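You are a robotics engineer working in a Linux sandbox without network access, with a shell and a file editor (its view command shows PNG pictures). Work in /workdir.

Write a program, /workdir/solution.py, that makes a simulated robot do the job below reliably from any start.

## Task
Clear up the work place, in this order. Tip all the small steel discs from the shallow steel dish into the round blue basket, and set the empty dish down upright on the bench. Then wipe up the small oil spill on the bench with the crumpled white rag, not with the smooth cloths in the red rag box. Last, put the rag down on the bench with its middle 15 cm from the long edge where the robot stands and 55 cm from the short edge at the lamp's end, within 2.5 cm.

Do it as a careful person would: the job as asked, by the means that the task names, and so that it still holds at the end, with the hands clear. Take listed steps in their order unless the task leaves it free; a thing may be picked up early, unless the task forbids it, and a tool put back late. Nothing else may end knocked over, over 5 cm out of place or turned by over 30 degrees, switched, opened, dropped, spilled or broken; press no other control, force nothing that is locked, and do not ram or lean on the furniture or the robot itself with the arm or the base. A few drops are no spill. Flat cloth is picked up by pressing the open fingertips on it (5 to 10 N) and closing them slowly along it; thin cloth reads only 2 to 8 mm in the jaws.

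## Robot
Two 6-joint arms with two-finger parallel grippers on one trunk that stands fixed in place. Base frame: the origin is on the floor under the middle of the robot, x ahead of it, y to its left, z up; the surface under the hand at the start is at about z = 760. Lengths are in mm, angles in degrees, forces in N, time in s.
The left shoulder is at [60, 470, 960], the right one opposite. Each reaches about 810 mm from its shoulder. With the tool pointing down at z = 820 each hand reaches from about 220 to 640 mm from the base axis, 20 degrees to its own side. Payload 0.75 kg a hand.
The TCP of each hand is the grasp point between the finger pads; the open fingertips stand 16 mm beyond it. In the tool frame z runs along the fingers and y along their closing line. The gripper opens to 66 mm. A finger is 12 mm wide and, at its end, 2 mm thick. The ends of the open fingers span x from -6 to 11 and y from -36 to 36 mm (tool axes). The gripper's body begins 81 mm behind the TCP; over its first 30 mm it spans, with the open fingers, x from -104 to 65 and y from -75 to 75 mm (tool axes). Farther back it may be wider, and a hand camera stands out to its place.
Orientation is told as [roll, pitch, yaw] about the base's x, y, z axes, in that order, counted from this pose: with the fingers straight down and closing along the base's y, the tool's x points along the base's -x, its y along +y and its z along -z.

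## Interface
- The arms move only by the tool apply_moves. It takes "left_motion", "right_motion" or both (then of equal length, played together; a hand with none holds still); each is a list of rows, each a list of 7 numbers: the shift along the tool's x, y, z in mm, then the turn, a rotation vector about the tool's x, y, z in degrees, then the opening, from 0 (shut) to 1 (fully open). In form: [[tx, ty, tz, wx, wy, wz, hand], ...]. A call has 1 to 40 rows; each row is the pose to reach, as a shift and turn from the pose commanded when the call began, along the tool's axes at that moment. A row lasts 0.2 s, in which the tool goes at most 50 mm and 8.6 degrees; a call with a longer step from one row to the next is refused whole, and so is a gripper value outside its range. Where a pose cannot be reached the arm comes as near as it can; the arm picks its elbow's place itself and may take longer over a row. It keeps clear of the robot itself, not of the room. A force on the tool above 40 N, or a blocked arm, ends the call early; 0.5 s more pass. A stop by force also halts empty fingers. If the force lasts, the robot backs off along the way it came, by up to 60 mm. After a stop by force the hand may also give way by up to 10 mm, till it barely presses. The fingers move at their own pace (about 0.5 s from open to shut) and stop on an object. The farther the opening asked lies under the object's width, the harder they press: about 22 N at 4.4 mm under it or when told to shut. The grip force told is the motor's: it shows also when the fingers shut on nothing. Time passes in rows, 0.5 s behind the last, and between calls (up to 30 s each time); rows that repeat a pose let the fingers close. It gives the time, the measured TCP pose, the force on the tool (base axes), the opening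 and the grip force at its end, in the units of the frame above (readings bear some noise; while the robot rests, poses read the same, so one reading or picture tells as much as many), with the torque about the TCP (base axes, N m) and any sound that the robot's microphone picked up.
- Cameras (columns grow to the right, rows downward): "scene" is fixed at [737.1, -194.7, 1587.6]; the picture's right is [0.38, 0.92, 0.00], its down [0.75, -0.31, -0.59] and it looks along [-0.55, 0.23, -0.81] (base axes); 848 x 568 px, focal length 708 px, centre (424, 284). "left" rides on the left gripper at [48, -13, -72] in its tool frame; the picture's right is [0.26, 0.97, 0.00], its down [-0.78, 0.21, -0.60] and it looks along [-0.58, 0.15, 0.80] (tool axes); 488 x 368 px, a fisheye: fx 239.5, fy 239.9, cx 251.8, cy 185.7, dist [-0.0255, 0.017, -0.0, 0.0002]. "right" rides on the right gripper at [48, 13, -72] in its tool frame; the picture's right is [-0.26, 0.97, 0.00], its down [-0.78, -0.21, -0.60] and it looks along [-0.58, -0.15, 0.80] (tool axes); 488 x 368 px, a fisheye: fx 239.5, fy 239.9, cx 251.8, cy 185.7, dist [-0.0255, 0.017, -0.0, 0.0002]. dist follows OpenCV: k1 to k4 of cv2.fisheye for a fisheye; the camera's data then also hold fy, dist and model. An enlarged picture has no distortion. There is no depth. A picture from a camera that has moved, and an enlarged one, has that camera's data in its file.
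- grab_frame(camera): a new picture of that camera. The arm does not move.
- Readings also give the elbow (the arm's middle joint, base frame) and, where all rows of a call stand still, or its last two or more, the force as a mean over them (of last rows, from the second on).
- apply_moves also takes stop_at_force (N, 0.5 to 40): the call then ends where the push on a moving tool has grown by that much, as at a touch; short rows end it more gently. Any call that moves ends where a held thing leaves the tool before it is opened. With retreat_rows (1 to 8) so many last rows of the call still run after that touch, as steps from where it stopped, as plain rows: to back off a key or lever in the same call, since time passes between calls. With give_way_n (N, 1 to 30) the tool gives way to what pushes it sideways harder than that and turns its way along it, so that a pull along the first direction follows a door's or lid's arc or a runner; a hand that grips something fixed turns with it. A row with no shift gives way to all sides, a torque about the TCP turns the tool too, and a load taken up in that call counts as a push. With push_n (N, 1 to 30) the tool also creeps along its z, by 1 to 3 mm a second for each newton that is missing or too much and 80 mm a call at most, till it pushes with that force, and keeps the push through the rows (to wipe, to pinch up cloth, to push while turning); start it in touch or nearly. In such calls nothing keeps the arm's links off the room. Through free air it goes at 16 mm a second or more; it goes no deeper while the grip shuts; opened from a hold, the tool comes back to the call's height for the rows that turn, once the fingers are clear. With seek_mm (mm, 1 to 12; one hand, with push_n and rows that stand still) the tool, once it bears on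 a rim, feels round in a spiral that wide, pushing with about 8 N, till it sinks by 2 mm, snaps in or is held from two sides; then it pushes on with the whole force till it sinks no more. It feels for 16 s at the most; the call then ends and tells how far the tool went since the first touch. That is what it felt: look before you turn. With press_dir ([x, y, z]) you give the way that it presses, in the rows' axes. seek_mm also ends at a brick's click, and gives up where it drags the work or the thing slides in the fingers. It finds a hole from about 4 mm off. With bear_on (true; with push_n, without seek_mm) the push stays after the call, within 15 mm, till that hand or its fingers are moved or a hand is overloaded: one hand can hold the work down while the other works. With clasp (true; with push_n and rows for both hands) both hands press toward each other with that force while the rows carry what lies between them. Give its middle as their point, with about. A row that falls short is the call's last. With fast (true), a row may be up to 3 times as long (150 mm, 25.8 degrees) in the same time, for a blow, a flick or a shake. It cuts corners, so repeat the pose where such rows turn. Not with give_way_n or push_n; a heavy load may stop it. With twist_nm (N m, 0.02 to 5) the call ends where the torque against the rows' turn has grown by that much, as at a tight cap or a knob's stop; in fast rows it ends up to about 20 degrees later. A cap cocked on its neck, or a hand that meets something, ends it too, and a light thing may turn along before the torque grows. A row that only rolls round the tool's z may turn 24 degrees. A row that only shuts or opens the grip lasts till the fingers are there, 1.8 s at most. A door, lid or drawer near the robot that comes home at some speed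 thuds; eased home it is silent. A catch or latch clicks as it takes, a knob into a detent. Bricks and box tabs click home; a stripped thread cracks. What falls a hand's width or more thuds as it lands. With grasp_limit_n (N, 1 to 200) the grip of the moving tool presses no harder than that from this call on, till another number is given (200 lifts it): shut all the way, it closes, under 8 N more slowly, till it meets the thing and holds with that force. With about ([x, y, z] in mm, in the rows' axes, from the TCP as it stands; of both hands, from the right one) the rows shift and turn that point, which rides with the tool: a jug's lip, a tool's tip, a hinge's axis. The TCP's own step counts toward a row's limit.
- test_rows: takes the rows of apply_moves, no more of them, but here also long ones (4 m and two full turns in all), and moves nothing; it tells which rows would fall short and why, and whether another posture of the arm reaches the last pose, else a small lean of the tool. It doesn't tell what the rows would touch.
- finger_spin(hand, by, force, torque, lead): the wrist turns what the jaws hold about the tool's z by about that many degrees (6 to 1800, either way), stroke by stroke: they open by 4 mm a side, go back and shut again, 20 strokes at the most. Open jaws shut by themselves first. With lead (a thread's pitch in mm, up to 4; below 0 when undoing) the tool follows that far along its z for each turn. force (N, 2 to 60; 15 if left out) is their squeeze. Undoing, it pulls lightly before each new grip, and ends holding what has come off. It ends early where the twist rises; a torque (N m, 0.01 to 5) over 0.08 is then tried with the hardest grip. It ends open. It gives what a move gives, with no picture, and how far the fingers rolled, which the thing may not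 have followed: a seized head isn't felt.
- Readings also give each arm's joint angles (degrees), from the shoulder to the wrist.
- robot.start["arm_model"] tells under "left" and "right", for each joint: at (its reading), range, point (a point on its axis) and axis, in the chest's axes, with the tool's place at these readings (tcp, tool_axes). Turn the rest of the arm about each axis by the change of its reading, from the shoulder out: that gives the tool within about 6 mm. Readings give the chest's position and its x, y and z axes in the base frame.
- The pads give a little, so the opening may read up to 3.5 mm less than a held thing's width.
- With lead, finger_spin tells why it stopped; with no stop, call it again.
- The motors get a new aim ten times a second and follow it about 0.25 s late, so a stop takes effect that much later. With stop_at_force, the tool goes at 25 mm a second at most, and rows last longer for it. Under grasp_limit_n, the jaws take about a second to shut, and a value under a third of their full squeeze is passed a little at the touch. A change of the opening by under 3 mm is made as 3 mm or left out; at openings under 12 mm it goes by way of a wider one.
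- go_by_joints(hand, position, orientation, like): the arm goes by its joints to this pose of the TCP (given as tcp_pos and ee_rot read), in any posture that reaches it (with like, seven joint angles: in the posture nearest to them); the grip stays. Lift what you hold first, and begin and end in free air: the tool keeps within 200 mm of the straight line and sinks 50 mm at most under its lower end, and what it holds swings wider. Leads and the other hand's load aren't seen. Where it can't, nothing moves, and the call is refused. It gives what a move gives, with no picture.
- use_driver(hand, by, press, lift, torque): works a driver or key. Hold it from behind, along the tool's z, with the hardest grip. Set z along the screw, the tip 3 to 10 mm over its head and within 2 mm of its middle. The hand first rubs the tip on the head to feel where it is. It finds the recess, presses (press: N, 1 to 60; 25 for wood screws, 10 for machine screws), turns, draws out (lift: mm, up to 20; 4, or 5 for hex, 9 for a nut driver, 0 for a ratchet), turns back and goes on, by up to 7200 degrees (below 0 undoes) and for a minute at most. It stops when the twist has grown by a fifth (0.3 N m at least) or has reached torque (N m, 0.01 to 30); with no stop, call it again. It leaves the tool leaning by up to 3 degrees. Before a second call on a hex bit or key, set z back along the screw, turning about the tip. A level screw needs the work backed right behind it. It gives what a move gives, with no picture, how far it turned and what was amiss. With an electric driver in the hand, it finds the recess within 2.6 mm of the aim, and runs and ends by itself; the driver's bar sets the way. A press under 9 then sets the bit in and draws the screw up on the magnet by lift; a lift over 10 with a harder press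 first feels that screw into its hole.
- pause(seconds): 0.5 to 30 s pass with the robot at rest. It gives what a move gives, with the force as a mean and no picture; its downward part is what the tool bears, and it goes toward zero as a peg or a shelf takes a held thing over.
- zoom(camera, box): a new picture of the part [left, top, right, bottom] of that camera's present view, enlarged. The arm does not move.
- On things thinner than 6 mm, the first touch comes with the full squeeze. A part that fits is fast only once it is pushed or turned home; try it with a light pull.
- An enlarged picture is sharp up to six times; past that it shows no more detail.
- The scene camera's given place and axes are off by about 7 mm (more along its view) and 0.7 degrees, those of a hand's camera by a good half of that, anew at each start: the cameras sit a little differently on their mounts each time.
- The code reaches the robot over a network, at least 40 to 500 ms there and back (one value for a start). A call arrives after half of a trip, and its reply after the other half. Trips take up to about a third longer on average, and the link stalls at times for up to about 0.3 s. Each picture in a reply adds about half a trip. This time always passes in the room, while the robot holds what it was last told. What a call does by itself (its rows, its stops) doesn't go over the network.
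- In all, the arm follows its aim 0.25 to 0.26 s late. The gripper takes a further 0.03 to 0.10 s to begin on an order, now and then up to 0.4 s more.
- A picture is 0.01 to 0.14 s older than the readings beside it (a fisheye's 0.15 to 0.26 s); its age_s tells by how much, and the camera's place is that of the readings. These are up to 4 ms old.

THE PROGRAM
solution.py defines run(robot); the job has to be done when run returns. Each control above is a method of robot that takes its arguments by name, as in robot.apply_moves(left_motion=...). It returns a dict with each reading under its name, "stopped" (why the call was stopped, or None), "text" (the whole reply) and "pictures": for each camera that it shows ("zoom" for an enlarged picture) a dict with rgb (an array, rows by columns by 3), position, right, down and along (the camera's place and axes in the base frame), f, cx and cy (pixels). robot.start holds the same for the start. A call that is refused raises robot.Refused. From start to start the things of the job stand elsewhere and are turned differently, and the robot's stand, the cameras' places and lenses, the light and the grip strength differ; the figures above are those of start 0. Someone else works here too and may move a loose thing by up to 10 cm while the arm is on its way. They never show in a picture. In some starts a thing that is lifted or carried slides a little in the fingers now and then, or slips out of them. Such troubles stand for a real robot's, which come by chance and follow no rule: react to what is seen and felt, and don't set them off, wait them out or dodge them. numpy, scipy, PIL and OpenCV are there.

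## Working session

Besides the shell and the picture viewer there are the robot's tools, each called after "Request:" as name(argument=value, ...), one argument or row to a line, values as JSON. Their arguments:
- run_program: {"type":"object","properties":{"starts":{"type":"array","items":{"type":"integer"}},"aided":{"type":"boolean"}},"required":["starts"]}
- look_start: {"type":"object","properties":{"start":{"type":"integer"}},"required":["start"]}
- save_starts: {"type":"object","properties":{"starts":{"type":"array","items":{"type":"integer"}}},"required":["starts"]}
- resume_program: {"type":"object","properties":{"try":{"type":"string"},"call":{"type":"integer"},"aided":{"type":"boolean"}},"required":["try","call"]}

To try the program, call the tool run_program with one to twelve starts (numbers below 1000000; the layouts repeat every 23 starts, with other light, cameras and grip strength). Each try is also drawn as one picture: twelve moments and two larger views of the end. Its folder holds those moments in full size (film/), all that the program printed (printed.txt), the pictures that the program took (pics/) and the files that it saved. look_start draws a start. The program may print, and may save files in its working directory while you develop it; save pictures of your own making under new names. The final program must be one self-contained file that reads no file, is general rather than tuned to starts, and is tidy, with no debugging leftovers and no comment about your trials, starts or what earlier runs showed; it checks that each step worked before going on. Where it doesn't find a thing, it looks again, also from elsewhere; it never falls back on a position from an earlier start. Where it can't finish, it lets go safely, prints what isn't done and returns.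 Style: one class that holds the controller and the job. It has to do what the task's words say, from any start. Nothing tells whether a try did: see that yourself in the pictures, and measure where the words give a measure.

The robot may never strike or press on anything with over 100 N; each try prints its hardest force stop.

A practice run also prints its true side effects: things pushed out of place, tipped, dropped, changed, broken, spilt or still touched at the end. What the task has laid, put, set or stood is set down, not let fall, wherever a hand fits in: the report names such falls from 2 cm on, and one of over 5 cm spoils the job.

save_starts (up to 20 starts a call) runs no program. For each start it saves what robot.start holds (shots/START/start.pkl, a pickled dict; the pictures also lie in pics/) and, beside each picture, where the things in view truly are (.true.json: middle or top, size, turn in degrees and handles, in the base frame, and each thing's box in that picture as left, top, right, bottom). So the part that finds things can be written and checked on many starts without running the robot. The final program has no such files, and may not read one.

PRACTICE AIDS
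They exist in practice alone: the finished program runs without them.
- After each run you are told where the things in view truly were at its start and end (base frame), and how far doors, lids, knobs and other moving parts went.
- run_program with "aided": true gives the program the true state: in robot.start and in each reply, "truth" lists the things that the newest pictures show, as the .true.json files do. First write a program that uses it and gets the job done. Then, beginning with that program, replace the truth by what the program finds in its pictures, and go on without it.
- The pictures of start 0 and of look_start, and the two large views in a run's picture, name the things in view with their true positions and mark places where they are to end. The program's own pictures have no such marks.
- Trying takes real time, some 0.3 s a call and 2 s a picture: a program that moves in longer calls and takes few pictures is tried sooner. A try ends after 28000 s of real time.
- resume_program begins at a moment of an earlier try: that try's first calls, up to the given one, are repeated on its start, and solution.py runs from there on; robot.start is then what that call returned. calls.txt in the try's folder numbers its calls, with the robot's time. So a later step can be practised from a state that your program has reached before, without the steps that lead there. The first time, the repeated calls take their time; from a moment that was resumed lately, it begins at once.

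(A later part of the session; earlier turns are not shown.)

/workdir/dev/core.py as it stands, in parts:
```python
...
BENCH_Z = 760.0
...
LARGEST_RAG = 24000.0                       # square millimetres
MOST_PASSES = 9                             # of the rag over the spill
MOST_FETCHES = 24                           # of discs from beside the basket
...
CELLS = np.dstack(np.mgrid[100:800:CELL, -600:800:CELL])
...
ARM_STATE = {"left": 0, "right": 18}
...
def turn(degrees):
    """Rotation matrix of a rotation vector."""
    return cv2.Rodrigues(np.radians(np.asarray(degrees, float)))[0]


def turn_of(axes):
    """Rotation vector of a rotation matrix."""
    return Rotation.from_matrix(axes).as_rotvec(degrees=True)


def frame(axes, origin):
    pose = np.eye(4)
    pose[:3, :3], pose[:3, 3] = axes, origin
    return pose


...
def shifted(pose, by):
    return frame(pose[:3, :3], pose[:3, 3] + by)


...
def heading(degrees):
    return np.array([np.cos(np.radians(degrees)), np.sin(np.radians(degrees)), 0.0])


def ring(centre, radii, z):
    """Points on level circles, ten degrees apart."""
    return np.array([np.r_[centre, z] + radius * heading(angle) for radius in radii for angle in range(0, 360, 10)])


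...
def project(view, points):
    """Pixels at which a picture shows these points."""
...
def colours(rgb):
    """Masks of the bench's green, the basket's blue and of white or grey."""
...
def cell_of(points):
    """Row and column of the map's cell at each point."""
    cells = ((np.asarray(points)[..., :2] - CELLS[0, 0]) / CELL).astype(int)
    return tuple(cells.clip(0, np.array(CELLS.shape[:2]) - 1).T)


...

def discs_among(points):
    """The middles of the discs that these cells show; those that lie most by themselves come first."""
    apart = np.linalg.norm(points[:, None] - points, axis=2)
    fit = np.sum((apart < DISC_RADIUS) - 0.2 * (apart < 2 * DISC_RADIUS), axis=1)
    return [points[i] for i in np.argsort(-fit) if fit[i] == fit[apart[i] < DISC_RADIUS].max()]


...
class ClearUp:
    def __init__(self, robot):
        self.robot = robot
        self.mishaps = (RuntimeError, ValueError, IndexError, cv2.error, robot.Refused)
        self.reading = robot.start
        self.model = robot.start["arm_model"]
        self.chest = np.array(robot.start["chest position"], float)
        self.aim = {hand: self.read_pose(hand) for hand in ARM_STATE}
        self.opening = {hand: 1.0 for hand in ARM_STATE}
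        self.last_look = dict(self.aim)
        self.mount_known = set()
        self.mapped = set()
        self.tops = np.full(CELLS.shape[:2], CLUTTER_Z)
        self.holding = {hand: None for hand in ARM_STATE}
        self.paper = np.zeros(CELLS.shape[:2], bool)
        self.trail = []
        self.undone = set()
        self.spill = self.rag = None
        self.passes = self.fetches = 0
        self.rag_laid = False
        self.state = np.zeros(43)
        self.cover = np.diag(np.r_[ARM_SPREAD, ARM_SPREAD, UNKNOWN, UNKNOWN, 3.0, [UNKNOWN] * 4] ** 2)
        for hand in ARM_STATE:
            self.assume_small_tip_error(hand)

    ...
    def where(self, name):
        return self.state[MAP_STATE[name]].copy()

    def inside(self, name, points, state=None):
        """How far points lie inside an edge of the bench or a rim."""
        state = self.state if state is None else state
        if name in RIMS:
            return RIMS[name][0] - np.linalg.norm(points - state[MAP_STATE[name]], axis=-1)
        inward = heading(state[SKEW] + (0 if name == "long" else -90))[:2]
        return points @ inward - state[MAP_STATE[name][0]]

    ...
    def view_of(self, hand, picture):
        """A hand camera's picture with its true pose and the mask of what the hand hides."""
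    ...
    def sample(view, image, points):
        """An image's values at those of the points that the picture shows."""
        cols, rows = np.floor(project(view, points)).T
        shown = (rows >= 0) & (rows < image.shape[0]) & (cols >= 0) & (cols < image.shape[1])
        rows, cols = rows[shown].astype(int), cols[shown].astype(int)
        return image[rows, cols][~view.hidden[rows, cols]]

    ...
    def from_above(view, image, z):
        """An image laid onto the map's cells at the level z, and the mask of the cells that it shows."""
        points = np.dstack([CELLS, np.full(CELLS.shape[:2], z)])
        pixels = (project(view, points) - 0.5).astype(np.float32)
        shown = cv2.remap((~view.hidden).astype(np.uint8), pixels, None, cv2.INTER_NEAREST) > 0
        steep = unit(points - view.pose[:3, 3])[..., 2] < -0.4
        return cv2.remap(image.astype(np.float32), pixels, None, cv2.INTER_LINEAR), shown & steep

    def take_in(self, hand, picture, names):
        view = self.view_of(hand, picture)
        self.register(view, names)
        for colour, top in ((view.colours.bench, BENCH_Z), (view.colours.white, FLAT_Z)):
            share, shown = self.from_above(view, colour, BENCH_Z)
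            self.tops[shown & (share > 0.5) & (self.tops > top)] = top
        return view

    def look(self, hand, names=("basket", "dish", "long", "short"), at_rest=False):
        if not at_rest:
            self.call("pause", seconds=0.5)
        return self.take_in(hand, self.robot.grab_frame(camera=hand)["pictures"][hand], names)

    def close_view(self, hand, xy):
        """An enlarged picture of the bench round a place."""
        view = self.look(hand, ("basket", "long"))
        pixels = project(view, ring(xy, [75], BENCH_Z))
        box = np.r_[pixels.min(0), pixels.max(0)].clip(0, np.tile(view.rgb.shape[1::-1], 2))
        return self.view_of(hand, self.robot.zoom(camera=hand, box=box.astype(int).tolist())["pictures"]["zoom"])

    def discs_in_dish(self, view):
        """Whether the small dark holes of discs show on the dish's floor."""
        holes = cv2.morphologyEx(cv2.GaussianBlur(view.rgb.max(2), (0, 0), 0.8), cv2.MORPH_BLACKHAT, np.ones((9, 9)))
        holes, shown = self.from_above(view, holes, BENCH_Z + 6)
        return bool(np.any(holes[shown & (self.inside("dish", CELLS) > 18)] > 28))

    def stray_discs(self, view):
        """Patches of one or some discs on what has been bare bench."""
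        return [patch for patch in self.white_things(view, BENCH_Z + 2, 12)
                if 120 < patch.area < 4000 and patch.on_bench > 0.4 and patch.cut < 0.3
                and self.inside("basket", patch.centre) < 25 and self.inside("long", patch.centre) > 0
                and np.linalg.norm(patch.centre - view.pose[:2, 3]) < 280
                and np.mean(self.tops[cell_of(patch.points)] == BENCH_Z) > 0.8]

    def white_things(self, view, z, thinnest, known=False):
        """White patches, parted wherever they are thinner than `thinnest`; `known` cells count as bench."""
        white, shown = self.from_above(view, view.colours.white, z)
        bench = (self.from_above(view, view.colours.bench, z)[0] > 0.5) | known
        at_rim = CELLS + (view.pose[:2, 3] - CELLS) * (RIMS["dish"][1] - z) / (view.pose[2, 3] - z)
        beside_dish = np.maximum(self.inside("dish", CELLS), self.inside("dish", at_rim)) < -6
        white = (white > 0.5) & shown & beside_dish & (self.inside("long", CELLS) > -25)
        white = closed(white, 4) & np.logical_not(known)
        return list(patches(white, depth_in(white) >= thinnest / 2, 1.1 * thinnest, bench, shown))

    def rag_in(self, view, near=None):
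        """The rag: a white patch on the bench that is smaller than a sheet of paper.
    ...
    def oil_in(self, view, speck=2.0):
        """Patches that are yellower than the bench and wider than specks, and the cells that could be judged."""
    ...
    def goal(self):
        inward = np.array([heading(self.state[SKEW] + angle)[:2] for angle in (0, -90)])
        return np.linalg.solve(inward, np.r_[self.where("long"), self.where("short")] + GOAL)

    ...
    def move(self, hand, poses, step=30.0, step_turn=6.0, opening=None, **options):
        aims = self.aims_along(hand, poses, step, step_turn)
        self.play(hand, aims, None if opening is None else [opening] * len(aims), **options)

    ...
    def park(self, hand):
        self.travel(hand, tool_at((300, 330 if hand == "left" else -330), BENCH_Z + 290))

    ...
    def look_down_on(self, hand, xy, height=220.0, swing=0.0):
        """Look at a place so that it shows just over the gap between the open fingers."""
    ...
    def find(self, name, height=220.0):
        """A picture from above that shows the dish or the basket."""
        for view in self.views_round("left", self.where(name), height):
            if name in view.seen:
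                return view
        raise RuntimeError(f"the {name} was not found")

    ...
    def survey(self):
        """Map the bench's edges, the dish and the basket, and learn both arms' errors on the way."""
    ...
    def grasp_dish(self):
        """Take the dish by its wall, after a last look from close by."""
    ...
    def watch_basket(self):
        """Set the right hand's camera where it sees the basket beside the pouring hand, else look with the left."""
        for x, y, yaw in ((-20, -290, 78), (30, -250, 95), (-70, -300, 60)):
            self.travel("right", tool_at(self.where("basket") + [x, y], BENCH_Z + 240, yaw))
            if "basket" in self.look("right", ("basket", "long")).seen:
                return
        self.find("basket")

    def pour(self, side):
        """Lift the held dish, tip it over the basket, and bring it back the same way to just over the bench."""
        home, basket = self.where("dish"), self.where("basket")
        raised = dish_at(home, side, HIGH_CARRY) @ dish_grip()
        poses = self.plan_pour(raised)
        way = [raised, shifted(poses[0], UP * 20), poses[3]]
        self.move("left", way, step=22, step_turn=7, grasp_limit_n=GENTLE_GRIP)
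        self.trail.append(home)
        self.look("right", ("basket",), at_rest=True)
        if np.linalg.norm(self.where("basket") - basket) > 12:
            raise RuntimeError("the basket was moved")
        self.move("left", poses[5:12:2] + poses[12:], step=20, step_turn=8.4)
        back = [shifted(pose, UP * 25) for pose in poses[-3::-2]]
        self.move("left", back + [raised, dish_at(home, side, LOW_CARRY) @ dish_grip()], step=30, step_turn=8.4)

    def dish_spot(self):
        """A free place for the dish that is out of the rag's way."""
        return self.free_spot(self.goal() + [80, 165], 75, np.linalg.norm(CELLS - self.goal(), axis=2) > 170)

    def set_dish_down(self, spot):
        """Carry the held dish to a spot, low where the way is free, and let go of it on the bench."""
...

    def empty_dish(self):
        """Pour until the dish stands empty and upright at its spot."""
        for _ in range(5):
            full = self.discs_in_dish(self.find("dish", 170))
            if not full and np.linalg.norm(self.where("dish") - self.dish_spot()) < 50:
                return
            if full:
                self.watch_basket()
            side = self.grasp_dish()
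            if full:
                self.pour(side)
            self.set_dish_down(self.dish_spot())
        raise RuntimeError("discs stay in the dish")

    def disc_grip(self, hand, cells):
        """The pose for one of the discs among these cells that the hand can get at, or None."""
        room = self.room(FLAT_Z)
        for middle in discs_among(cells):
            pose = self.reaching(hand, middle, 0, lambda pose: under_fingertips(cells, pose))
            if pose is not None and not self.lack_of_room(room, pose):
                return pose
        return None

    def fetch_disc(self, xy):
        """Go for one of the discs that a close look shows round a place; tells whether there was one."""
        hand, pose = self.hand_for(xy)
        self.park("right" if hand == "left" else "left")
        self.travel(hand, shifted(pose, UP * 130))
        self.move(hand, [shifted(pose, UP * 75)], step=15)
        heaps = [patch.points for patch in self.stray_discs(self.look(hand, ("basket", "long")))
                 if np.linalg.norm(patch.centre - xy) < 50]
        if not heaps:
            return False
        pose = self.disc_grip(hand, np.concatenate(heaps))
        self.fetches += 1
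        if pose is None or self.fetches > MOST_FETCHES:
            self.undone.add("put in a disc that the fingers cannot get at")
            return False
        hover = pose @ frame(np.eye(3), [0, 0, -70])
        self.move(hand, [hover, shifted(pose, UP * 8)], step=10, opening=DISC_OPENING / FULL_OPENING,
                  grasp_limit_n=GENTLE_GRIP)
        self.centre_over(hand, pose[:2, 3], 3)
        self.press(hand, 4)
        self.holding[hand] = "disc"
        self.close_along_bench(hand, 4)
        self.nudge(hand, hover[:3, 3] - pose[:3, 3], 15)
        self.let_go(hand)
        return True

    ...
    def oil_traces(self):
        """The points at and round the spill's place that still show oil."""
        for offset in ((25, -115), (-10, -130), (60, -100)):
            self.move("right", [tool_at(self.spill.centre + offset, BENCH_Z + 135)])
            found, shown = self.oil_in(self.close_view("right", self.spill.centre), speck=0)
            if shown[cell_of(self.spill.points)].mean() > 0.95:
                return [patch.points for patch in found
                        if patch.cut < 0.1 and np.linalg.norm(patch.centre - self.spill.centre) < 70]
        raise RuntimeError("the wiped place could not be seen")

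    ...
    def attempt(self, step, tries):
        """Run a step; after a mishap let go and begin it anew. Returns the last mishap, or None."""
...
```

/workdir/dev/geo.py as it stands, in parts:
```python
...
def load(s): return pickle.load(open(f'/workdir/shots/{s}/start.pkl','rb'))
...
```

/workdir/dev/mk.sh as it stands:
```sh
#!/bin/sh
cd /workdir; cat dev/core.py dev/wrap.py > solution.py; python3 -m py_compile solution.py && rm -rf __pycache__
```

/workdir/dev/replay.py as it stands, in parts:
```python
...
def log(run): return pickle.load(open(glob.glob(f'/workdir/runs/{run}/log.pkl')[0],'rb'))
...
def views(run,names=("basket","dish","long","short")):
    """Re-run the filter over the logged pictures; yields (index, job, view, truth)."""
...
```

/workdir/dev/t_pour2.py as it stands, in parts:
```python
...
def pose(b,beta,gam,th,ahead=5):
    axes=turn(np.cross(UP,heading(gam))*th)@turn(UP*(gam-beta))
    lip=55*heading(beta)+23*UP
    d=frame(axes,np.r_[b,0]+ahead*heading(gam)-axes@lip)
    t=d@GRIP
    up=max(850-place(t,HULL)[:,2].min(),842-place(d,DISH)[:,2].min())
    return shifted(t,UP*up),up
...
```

View /workdir/dev/t.png

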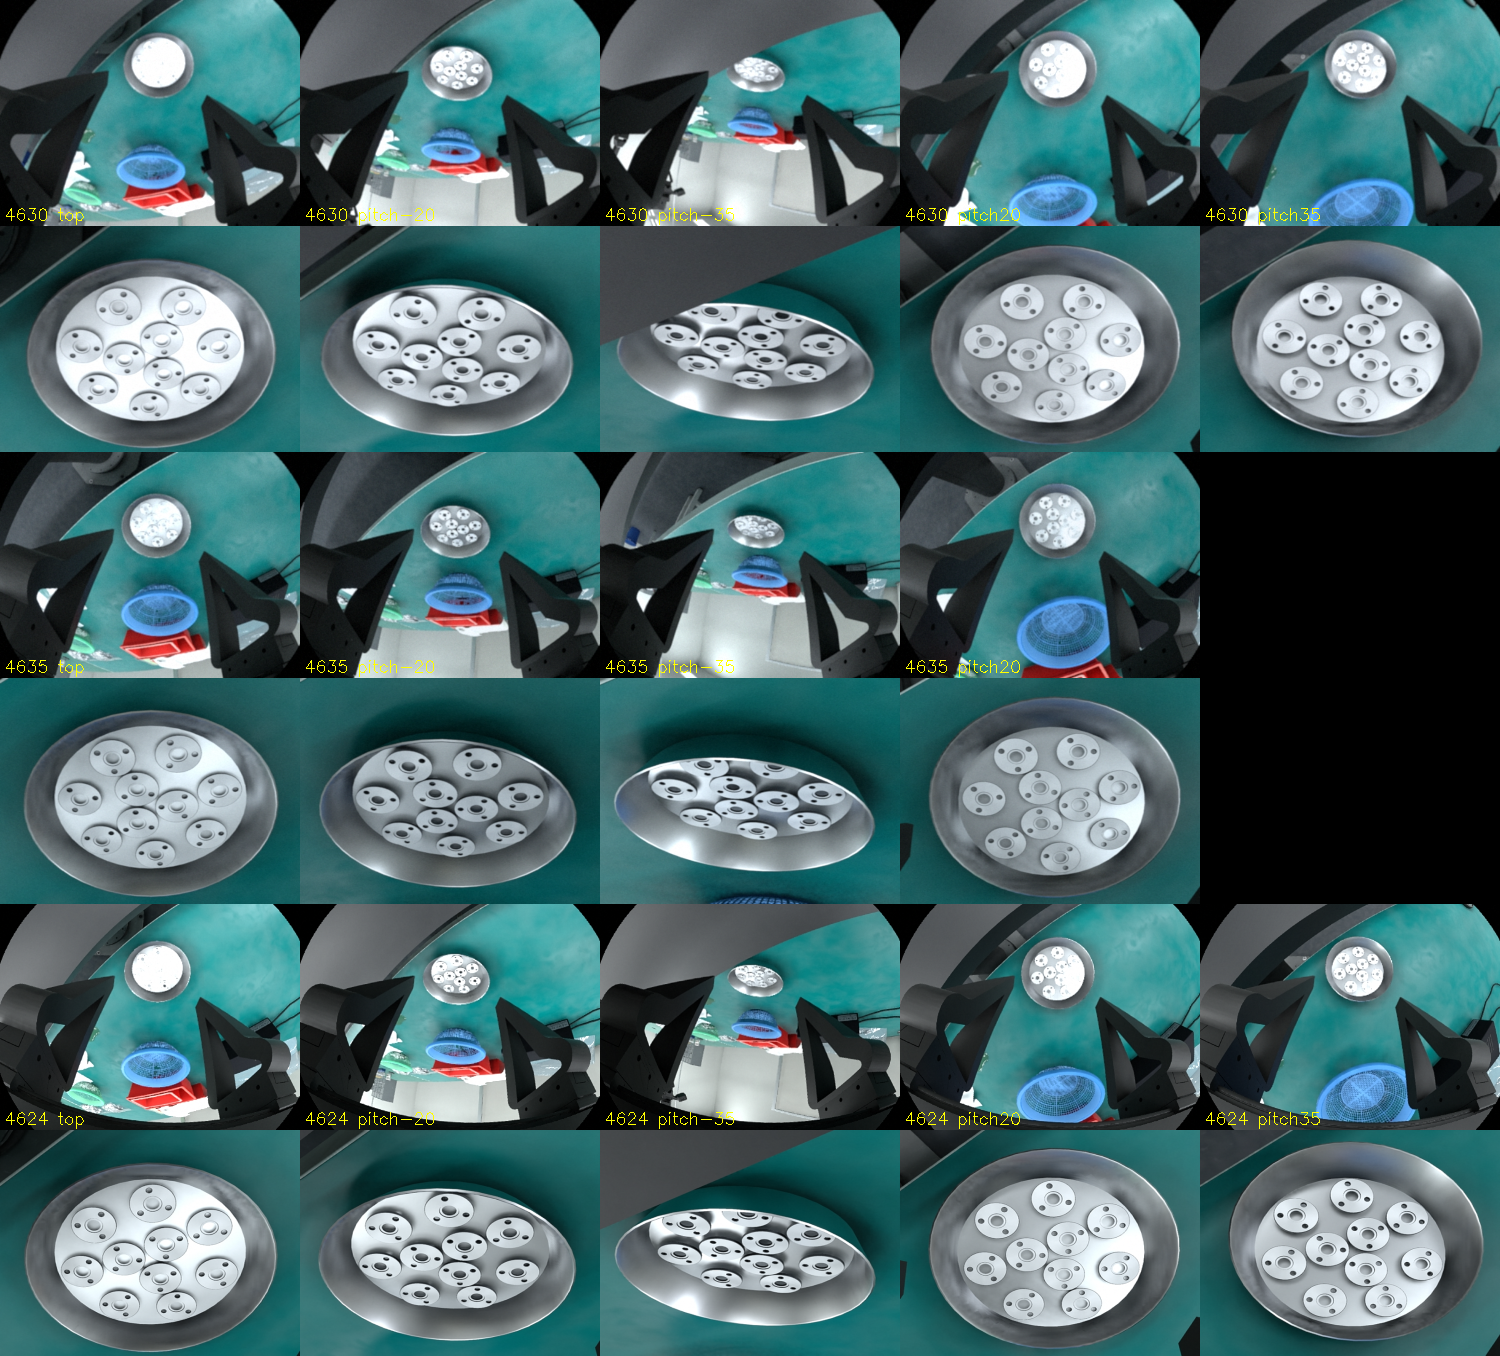

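```bash
cd /workdir/dev; ls ../runs/03[4-8]*/log.pkl; cat > t_disc.py <<'E'
import glob,json,pickle,sys
from replay import *
tiles=[]
def tile(view,mid,label,col):
    g=np.dstack(np.mgrid[-25:25:.5,-25:25:.5]); P=np.dstack([g+mid,np.full(g.shape[:2],BENCH_Z+2)])
    px=(project(view,P)-.5).astype(np.float32)
    im=cv2.remap(view.rgb,px,None,cv2.INTER_LINEAR)[...,::-1].copy(); w=cv2.remap(view.colours.white.astype(np.uint8)*255,px,None,cv2.INTER_LINEAR)
    t=np.vstack([im,np.dstack([w]*3)]); cv2.circle(t,(50,150),14,(0,0,255),1); cv2.putText(t,label,(1,10),0,.33,col,1); tiles.append(t)
keep=[]
for run in sorted(p.split('/')[-2] for p in glob.glob('/workdir/runs/03[4-8]*/log.pkl')):
    L=log(run)
    for i,j,v,truth in views(run):
        if i and 'fetch_disc' in ' '.join(L[i].get('who',[])):
            j.state=L[i]['state'] if False else j.state
            ps=j.stray_discs(v)
            keep.append((run,i,v,[p.points for p in ps]))
print(len(keep))
pickle.dump(keep,open('closelooks.pkl','wb'))
for run,i,v,ps in keep[::2]:
    for p in ps:
        for m in discs_among(p)[:2]:
            if np.linalg.norm(m-v.pose[:2,3])<110: tile(v,m,f'{run[1:3]}{run[9:]} {i}',(0,255,255))
print(len(tiles)); tiles=tiles[:108]
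while len(tiles)%18: tiles.append(tiles[0]*0)
cv2.imwrite('t.png',np.vstack([np.hstack(tiles[i:i+18]) for i in range(0,len(tiles),18)]))
E
timeout 560 python3 t_disc.py
```

```text
../runs/038_start1/log.pkl
../runs/038_start4/log.pkl
31
36
```

View /workdir/dev/t.png

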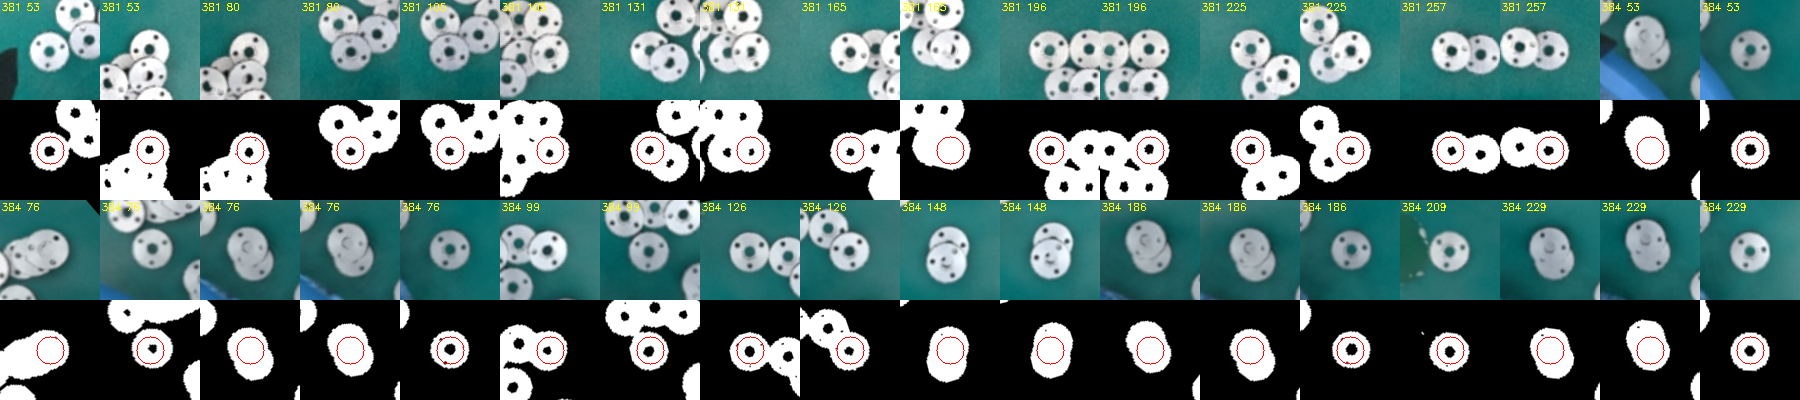

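```bash
cd /workdir/dev; cat > t_mag.py <<'E'
import glob,json,pickle,sys,os
from replay import *
def plain_view(f):
    c=json.load(open(f[:-4]+'.json')); rgb=cv2.imread(f)[...,::-1].copy()
    v=SimpleNamespace(rgb=rgb,pose=frame(turn(turn_of(np.c_[c['right'],c['down'],c['along']])),c['position']),centre=np.array([c['cx'],c['cy']]),focal=np.array([c['f'],c.get('fy',c['f'])]),dist=c.get('dist') if c.get('model')=='fisheye' else None,hidden=np.zeros(rgb.shape[:2],bool))
    v.colours=colours(rgb); return v
if __name__=='__main__':
    fs=[f'/workdir/runs/040_start4630/pics/{n}_left.png' for n in '107 120 133 146 159 171 184 196 208 220 232 244 256'.split()]+['/workdir/runs/040_start4635/pics/100_left.png']
    tiles=[]
    for f in fs:
        v=plain_view(f); im=v.rgb[:200,200:430,::-1]; w=np.dstack([v.colours.white[:200,200:430].astype(np.uint8)*255]*3)
        tiles.append(np.vstack([im,w]))
    cv2.imwrite('t.png',np.vstack([np.hstack(tiles[i:i+7]) for i in (0,7)]))
E
python3 t_mag.py
```

```text
(no output)
```

View /workdir/dev/t.png

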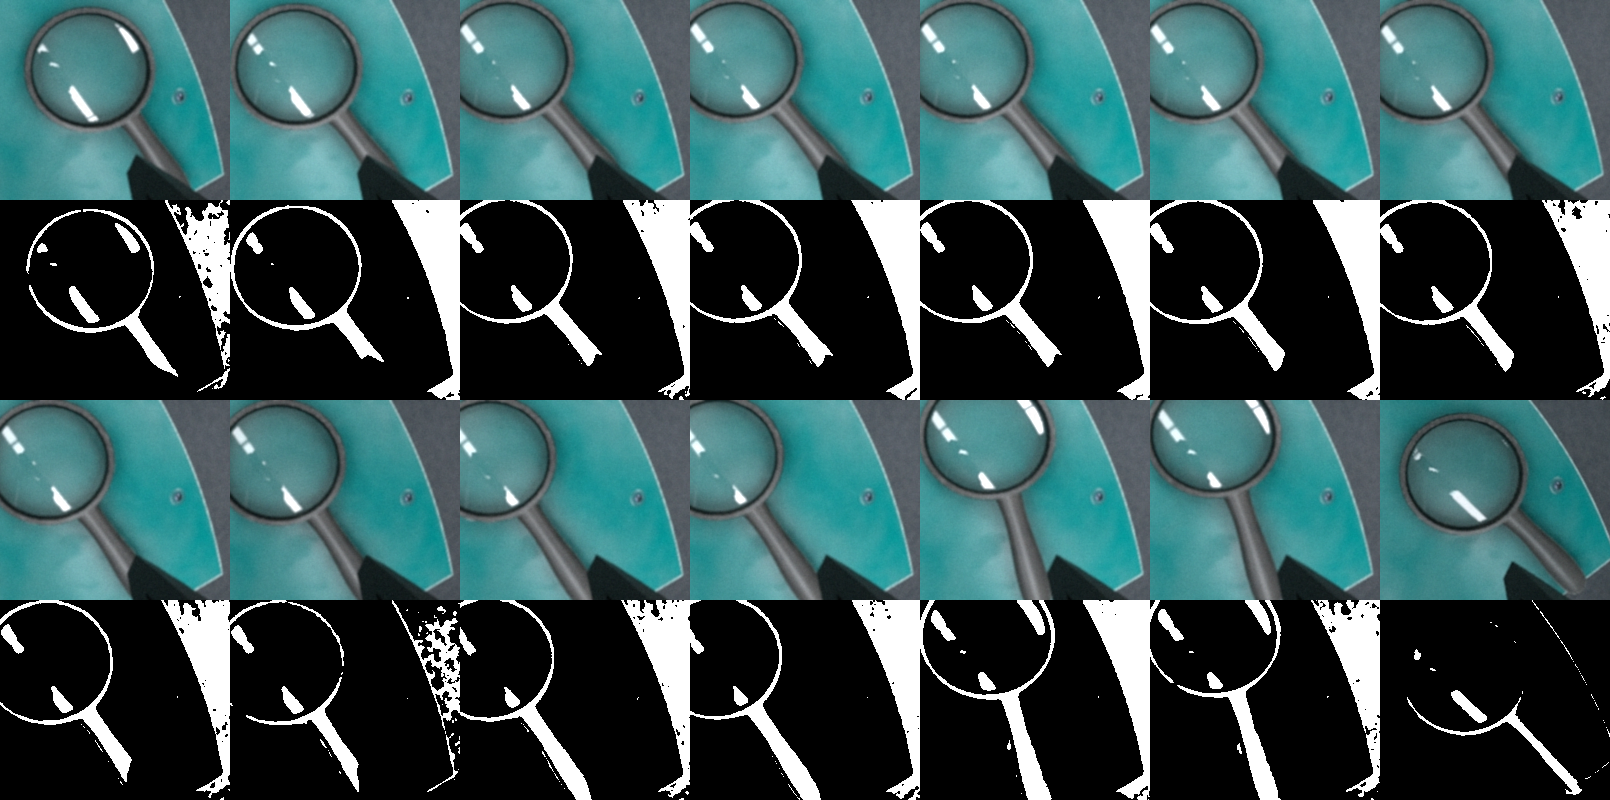

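```bash
cd /workdir; python3 - <<'E'
s=open('dev/core.py').read()
def rep(a,b):
    global s
    assert s.count(a)==1,a
    s=s.replace(a,b)
rep('''MOST_PASSES = 9 ''','''MOST_POURS = 4                              # of the dish over the basket
MOST_PASSES = 9 ''')
rep('''def discs_among(points):''','''def dark_spots(rgb):
    """By what share each pixel is darker than its surroundings on all sides; lines and edges do not count."""
    light = cv2.GaussianBlur(rgb.max(2).astype(np.float32), (0, 0), 1.2) + 1
    offsets = np.dstack(np.mgrid[-11:12, -11:12])
    bars = [(np.abs(offsets @ heading(angle)[:2]) < 0.6).astype(np.uint8) for angle in range(0, 180, 15)]
    return 1 - light / np.min([cv2.morphologyEx(light, cv2.MORPH_CLOSE, bar) for bar in bars], axis=0)


def discs_among(points):''')
rep('''        self.passes = self.fetches = 0''','''        self.pours = self.passes = self.fetches = 0''')
a=s.index('    def close_view(self, hand, xy):'); b=s.index('    def white_things(')
s=s[:a]+'''    def enlarged(self, view, xy, radius):
        """An enlarged picture, with an exposure of its own, of a place that the latest view shows."""
        pixels = project(view, ring(xy, [radius], BENCH_Z))
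        box = np.r_[pixels.min(0), pixels.max(0)].clip(0, np.tile(view.rgb.shape[1::-1], 2))
        reply = self.robot.zoom(camera=view.hand, box=box.astype(int).tolist())
        return self.view_of(view.hand, reply["pictures"]["zoom"])

    def shows_discs(self, view, points):
        """Whether the small dark holes that discs have show on these cells."""
        close = self.enlarged(view, points.mean(0), 65)
        spots = cv2.dilate(dark_spots(close.rgb), np.ones((7, 7), np.uint8))
        return bool(np.any(self.sample(close, spots, np.insert(points, 2, BENCH_Z + 5, axis=1)) > 0.2))

    def stray_discs(self, view):
        """Patches of one or some discs on what has been bare bench."""
        return [patch for patch in self.white_things(view, BENCH_Z + 2, 12)
                if 120 < patch.area < 4000 and patch.on_bench > 0.4 and patch.cut < 0.3
                and self.inside("basket", patch.centre) < 25 and self.inside("long", patch.centre) > 0
                and np.linalg.norm(patch.centre - view.pose[:2, 3]) < 280
                and np.mean(self.tops[cell_of(patch.points)] == BENCH_Z) > 0.8
                and self.shows_discs(view, patch.points)]

'''+s[b:]
rep('''            found, shown = self.oil_in(self.close_view("right", self.spill.centre), speck=0)''',
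'''            view = self.enlarged(self.look("right", ("basket", "long")), self.spill.centre, 75)
            found, shown = self.oil_in(view, speck=0)''')
rep('''        self.move("left", poses[5:12:2] + poses[12:], step=20, step_turn=8.4)
''','''        self.move("left", poses[5:12:2] + poses[12:], step=20, step_turn=8.4)
        self.pours += 1
''')
a=s.index('    def empty_dish(self):'); b=s.index('    def disc_grip(')
s=s[:a]+'''    def discs_in_dish(self):
        """Look for discs on the dish's floor, anew while the fingers hide some of it."""
        for _ in range(3):
            view = self.find("dish", 170)
            floor = self.inside("dish", CELLS) > 17
            if self.from_above(view, view.hidden, BENCH_Z)[1][floor].all():
                break
        return self.shows_discs(view, CELLS[floor])

    def empty_dish(self):
        """Pour until the dish stands empty and upright at its spot."""
        for _ in range(MOST_POURS + 2):
            full = self.discs_in_dish() or not self.pours
            if full and self.pours >= MOST_POURS:
                self.undone.add("tip out a disc that stays in the dish")
                full = False
            if not full and np.linalg.norm(self.where("dish") - self.dish_spot()) < 50:
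                return
            if full:
                self.watch_basket()
            side = self.grasp_dish()
            if full:
                self.pour(side)
            self.set_dish_down(self.dish_spot())
        raise RuntimeError("the dish does not stay on its spot")

'''+s[b:]
open('dev/core.py','w').write(s)
E
cat > dev/exp5.py <<'E'


# ---- experiment: collect enlarged pictures of candidates ----
import pickle
def run(robot):
    job = ClearUp(robot); out = []; tag = ["dish"]
    enl = job.enlarged; sd = job.shows_discs; last = [None]
    def enlarged(v, xy, r):
        last[0] = enl(v, xy, r); return last[0]
    def shows_discs(v, points):
        r = sd(v, points); out.append((tag[0], r, points, vars(last[0]), v.rgb)); print(tag[0], r, points.mean(0).round(), len(points)); return r
    job.enlarged, job.shows_discs = enlarged, shows_discs
    for hand in ARM_STATE:
        job.rag_in(job.take_in(hand, robot.start["pictures"][hand], ("basket", "dish", "long")))
    try:
        job.survey()
        pp = job.pour_poses
        job.pour_poses = lambda *a: [shifted(p, [-105, -25, 0]) for p in pp(*a)]
        job.attempt(job.empty_dish, 3)
        job.park("right"); tag[0] = "stray"
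        for xy in [*job.trail, job.where("basket") + [-110, -20], job.where("basket")]:
            ps = job.stray_discs(job.look_down_on("left", xy))
        tag[0] = "other"
        def others(view):
            for p in job.white_things(view, BENCH_Z + 2, 8):
                if 60 < p.area < 4000 and p.on_bench > 0.3 and p.cut < 0.3 and p.centre[1] > job.goal()[1] + 50 and np.linalg.norm(p.centre - view.pose[:2, 3]) < 330:
                    job.shows_discs(view, p.points)
        others(job.look_down_on("left", job.where("dish")))
        mag = job.goal() + [-35, 440]
        others(job.look_down_on("left", mag))
        others(job.look_down_on("left", mag, 130))
        others(job.look_down_on("left", mag + [30, 30], 130, 40))
        job.park("left")
    finally:
        pickle.dump(out, open("views.pkl", "wb"))
E
cat dev/core.py dev/exp5.py > solution.py; python3 -m py_compile solution.py; rm -rf __pycache__
cd dev; python3 - <<'E'
import pickle,numpy as np,time,cv2
from core import *
for s in (4630,4635,4624):
    for tag,xy,v,z in pickle.load(open(f'../runs/041_start{s}/views.pkl','rb')):
        z=SimpleNamespace(**z); t=time.time(); sp=dark_spots(z.rgb); t=time.time()-t
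        n,l,st,c=cv2.connectedComponentsWithStats((sp>.1).astype(np.uint8))
        vals=sorted([round(float(sp[l==i].max()),2) for i in range(1,n)],reverse=True)
        print(s,tag,'hidden',z.hidden.mean().round(2),'t',round(t,2),vals[:24])
E
```

```text
4630 top hidden 0.03 t 0.03 [0.78, 0.73, 0.68, 0.68, 0.64, 0.64, 0.64, 0.64, 0.64, 0.63, 0.61, 0.61, 0.58, 0.58, 0.56, 0.56, 0.55, 0.54, 0.54, 0.53, 0.53, 0.51, 0.51, 0.51]
4630 pitch-20 hidden 0.03 t 0.02 [0.87, 0.83, 0.83, 0.82, 0.8, 0.79, 0.78, 0.76, 0.75, 0.73, 0.72, 0.72, 0.71, 0.71, 0.7, 0.7, 0.68, 0.67, 0.67, 0.66, 0.66, 0.65, 0.64, 0.64]
4630 pitch-35 hidden 0.03 t 0.02 [0.81, 0.79, 0.79, 0.77, 0.76, 0.76, 0.75, 0.75, 0.75, 0.74, 0.73, 0.73, 0.71, 0.71, 0.7, 0.7, 0.69, 0.69, 0.67, 0.65, 0.65, 0.64, 0.64, 0.64]
4630 pitch20 hidden 0.04 t 0.02 [0.58, 0.56, 0.53, 0.51, 0.51, 0.51, 0.5, 0.5, 0.5, 0.5, 0.49, 0.48, 0.48, 0.47, 0.47, 0.47, 0.47, 0.46, 0.46, 0.45, 0.45, 0.44, 0.44, 0.43]
4630 pitch35 hidden 0.03 t 0.02 [0.87, 0.79, 0.79, 0.76, 0.73, 0.73, 0.7, 0.7, 0.69, 0.69, 0.68, 0.66, 0.66, 0.66, 0.65, 0.64, 0.64, 0.63, 0.62, 0.61, 0.57, 0.56, 0.56, 0.56]
4635 top hidden 0.03 t 0.02 [0.81, 0.76, 0.75, 0.75, 0.74, 0.72, 0.71, 0.71, 0.7, 0.69, 0.68, 0.67, 0.66, 0.66, 0.65, 0.64, 0.63, 0.63, 0.62, 0.62, 0.6, 0.59, 0.58, 0.57]
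4635 pitch-20 hidden 0.03 t 0.02 [0.91, 0.9, 0.88, 0.85, 0.84, 0.84, 0.84, 0.83, 0.82, 0.81, 0.81, 0.8, 0.79, 0.78, 0.77, 0.77, 0.75, 0.74, 0.74, 0.74, 0.73, 0.73, 0.72, 0.71]
4635 pitch-35 hidden 0.03 t 0.02 [0.8, 0.8, 0.8, 0.8, 0.79, 0.79, 0.78, 0.78, 0.78, 0.78, 0.78, 0.78, 0.78, 0.76, 0.76, 0.75, 0.75, 0.73, 0.73, 0.73, 0.72, 0.71, 0.7, 0.69]
4635 pitch20 hidden 0.05 t 0.02 [0.59, 0.58, 0.56, 0.54, 0.53, 0.53, 0.52, 0.5, 0.5, 0.5, 0.5, 0.5, 0.5, 0.49, 0.48, 0.48, 0.47, 0.47, 0.46, 0.46, 0.46, 0.45, 0.44, 0.44]
4624 top hidden 0.03 t 0.02 [0.82, 0.78, 0.77, 0.77, 0.76, 0.75, 0.75, 0.75, 0.75, 0.75, 0.73, 0.72, 0.72, 0.71, 0.69, 0.69, 0.67, 0.67, 0.66, 0.66, 0.66, 0.66, 0.65, 0.64]
4624 pitch-20 hidden 0.04 t 0.02 [0.93, 0.91, 0.89, 0.89, 0.88, 0.88, 0.87, 0.87, 0.85, 0.85, 0.84, 0.84, 0.84, 0.83, 0.83, 0.83, 0.82, 0.82, 0.82, 0.82, 0.81, 0.81, 0.8, 0.8]
4624 pitch-35 hidden 0.03 t 0.02 [0.91, 0.91, 0.9, 0.9, 0.89, 0.89, 0.88, 0.88, 0.88, 0.87, 0.87, 0.86, 0.86, 0.86, 0.86, 0.86, 0.86, 0.84, 0.84, 0.84, 0.84, 0.84, 0.83, 0.82]
4624 pitch20 hidden 0.06 t 0.02 [0.61, 0.6, 0.58, 0.58, 0.58, 0.57, 0.57, 0.57, 0.57, 0.57, 0.55, 0.55, 0.55, 0.54, 0.54, 0.54, 0.53, 0.53, 0.53, 0.52, 0.51, 0.51, 0.51, 0.5]
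4624 pitch35 hidden 0.04 t 0.02 [0.83, 0.83, 0.81, 0.79, 0.79, 0.78, 0.78, 0.76, 0.75, 0.75, 0.73, 0.73, 0.73, 0.72, 0.71, 0.71, 0.71, 0.7, 0.69, 0.68, 0.66, 0.65, 0.64, 0.64]
```

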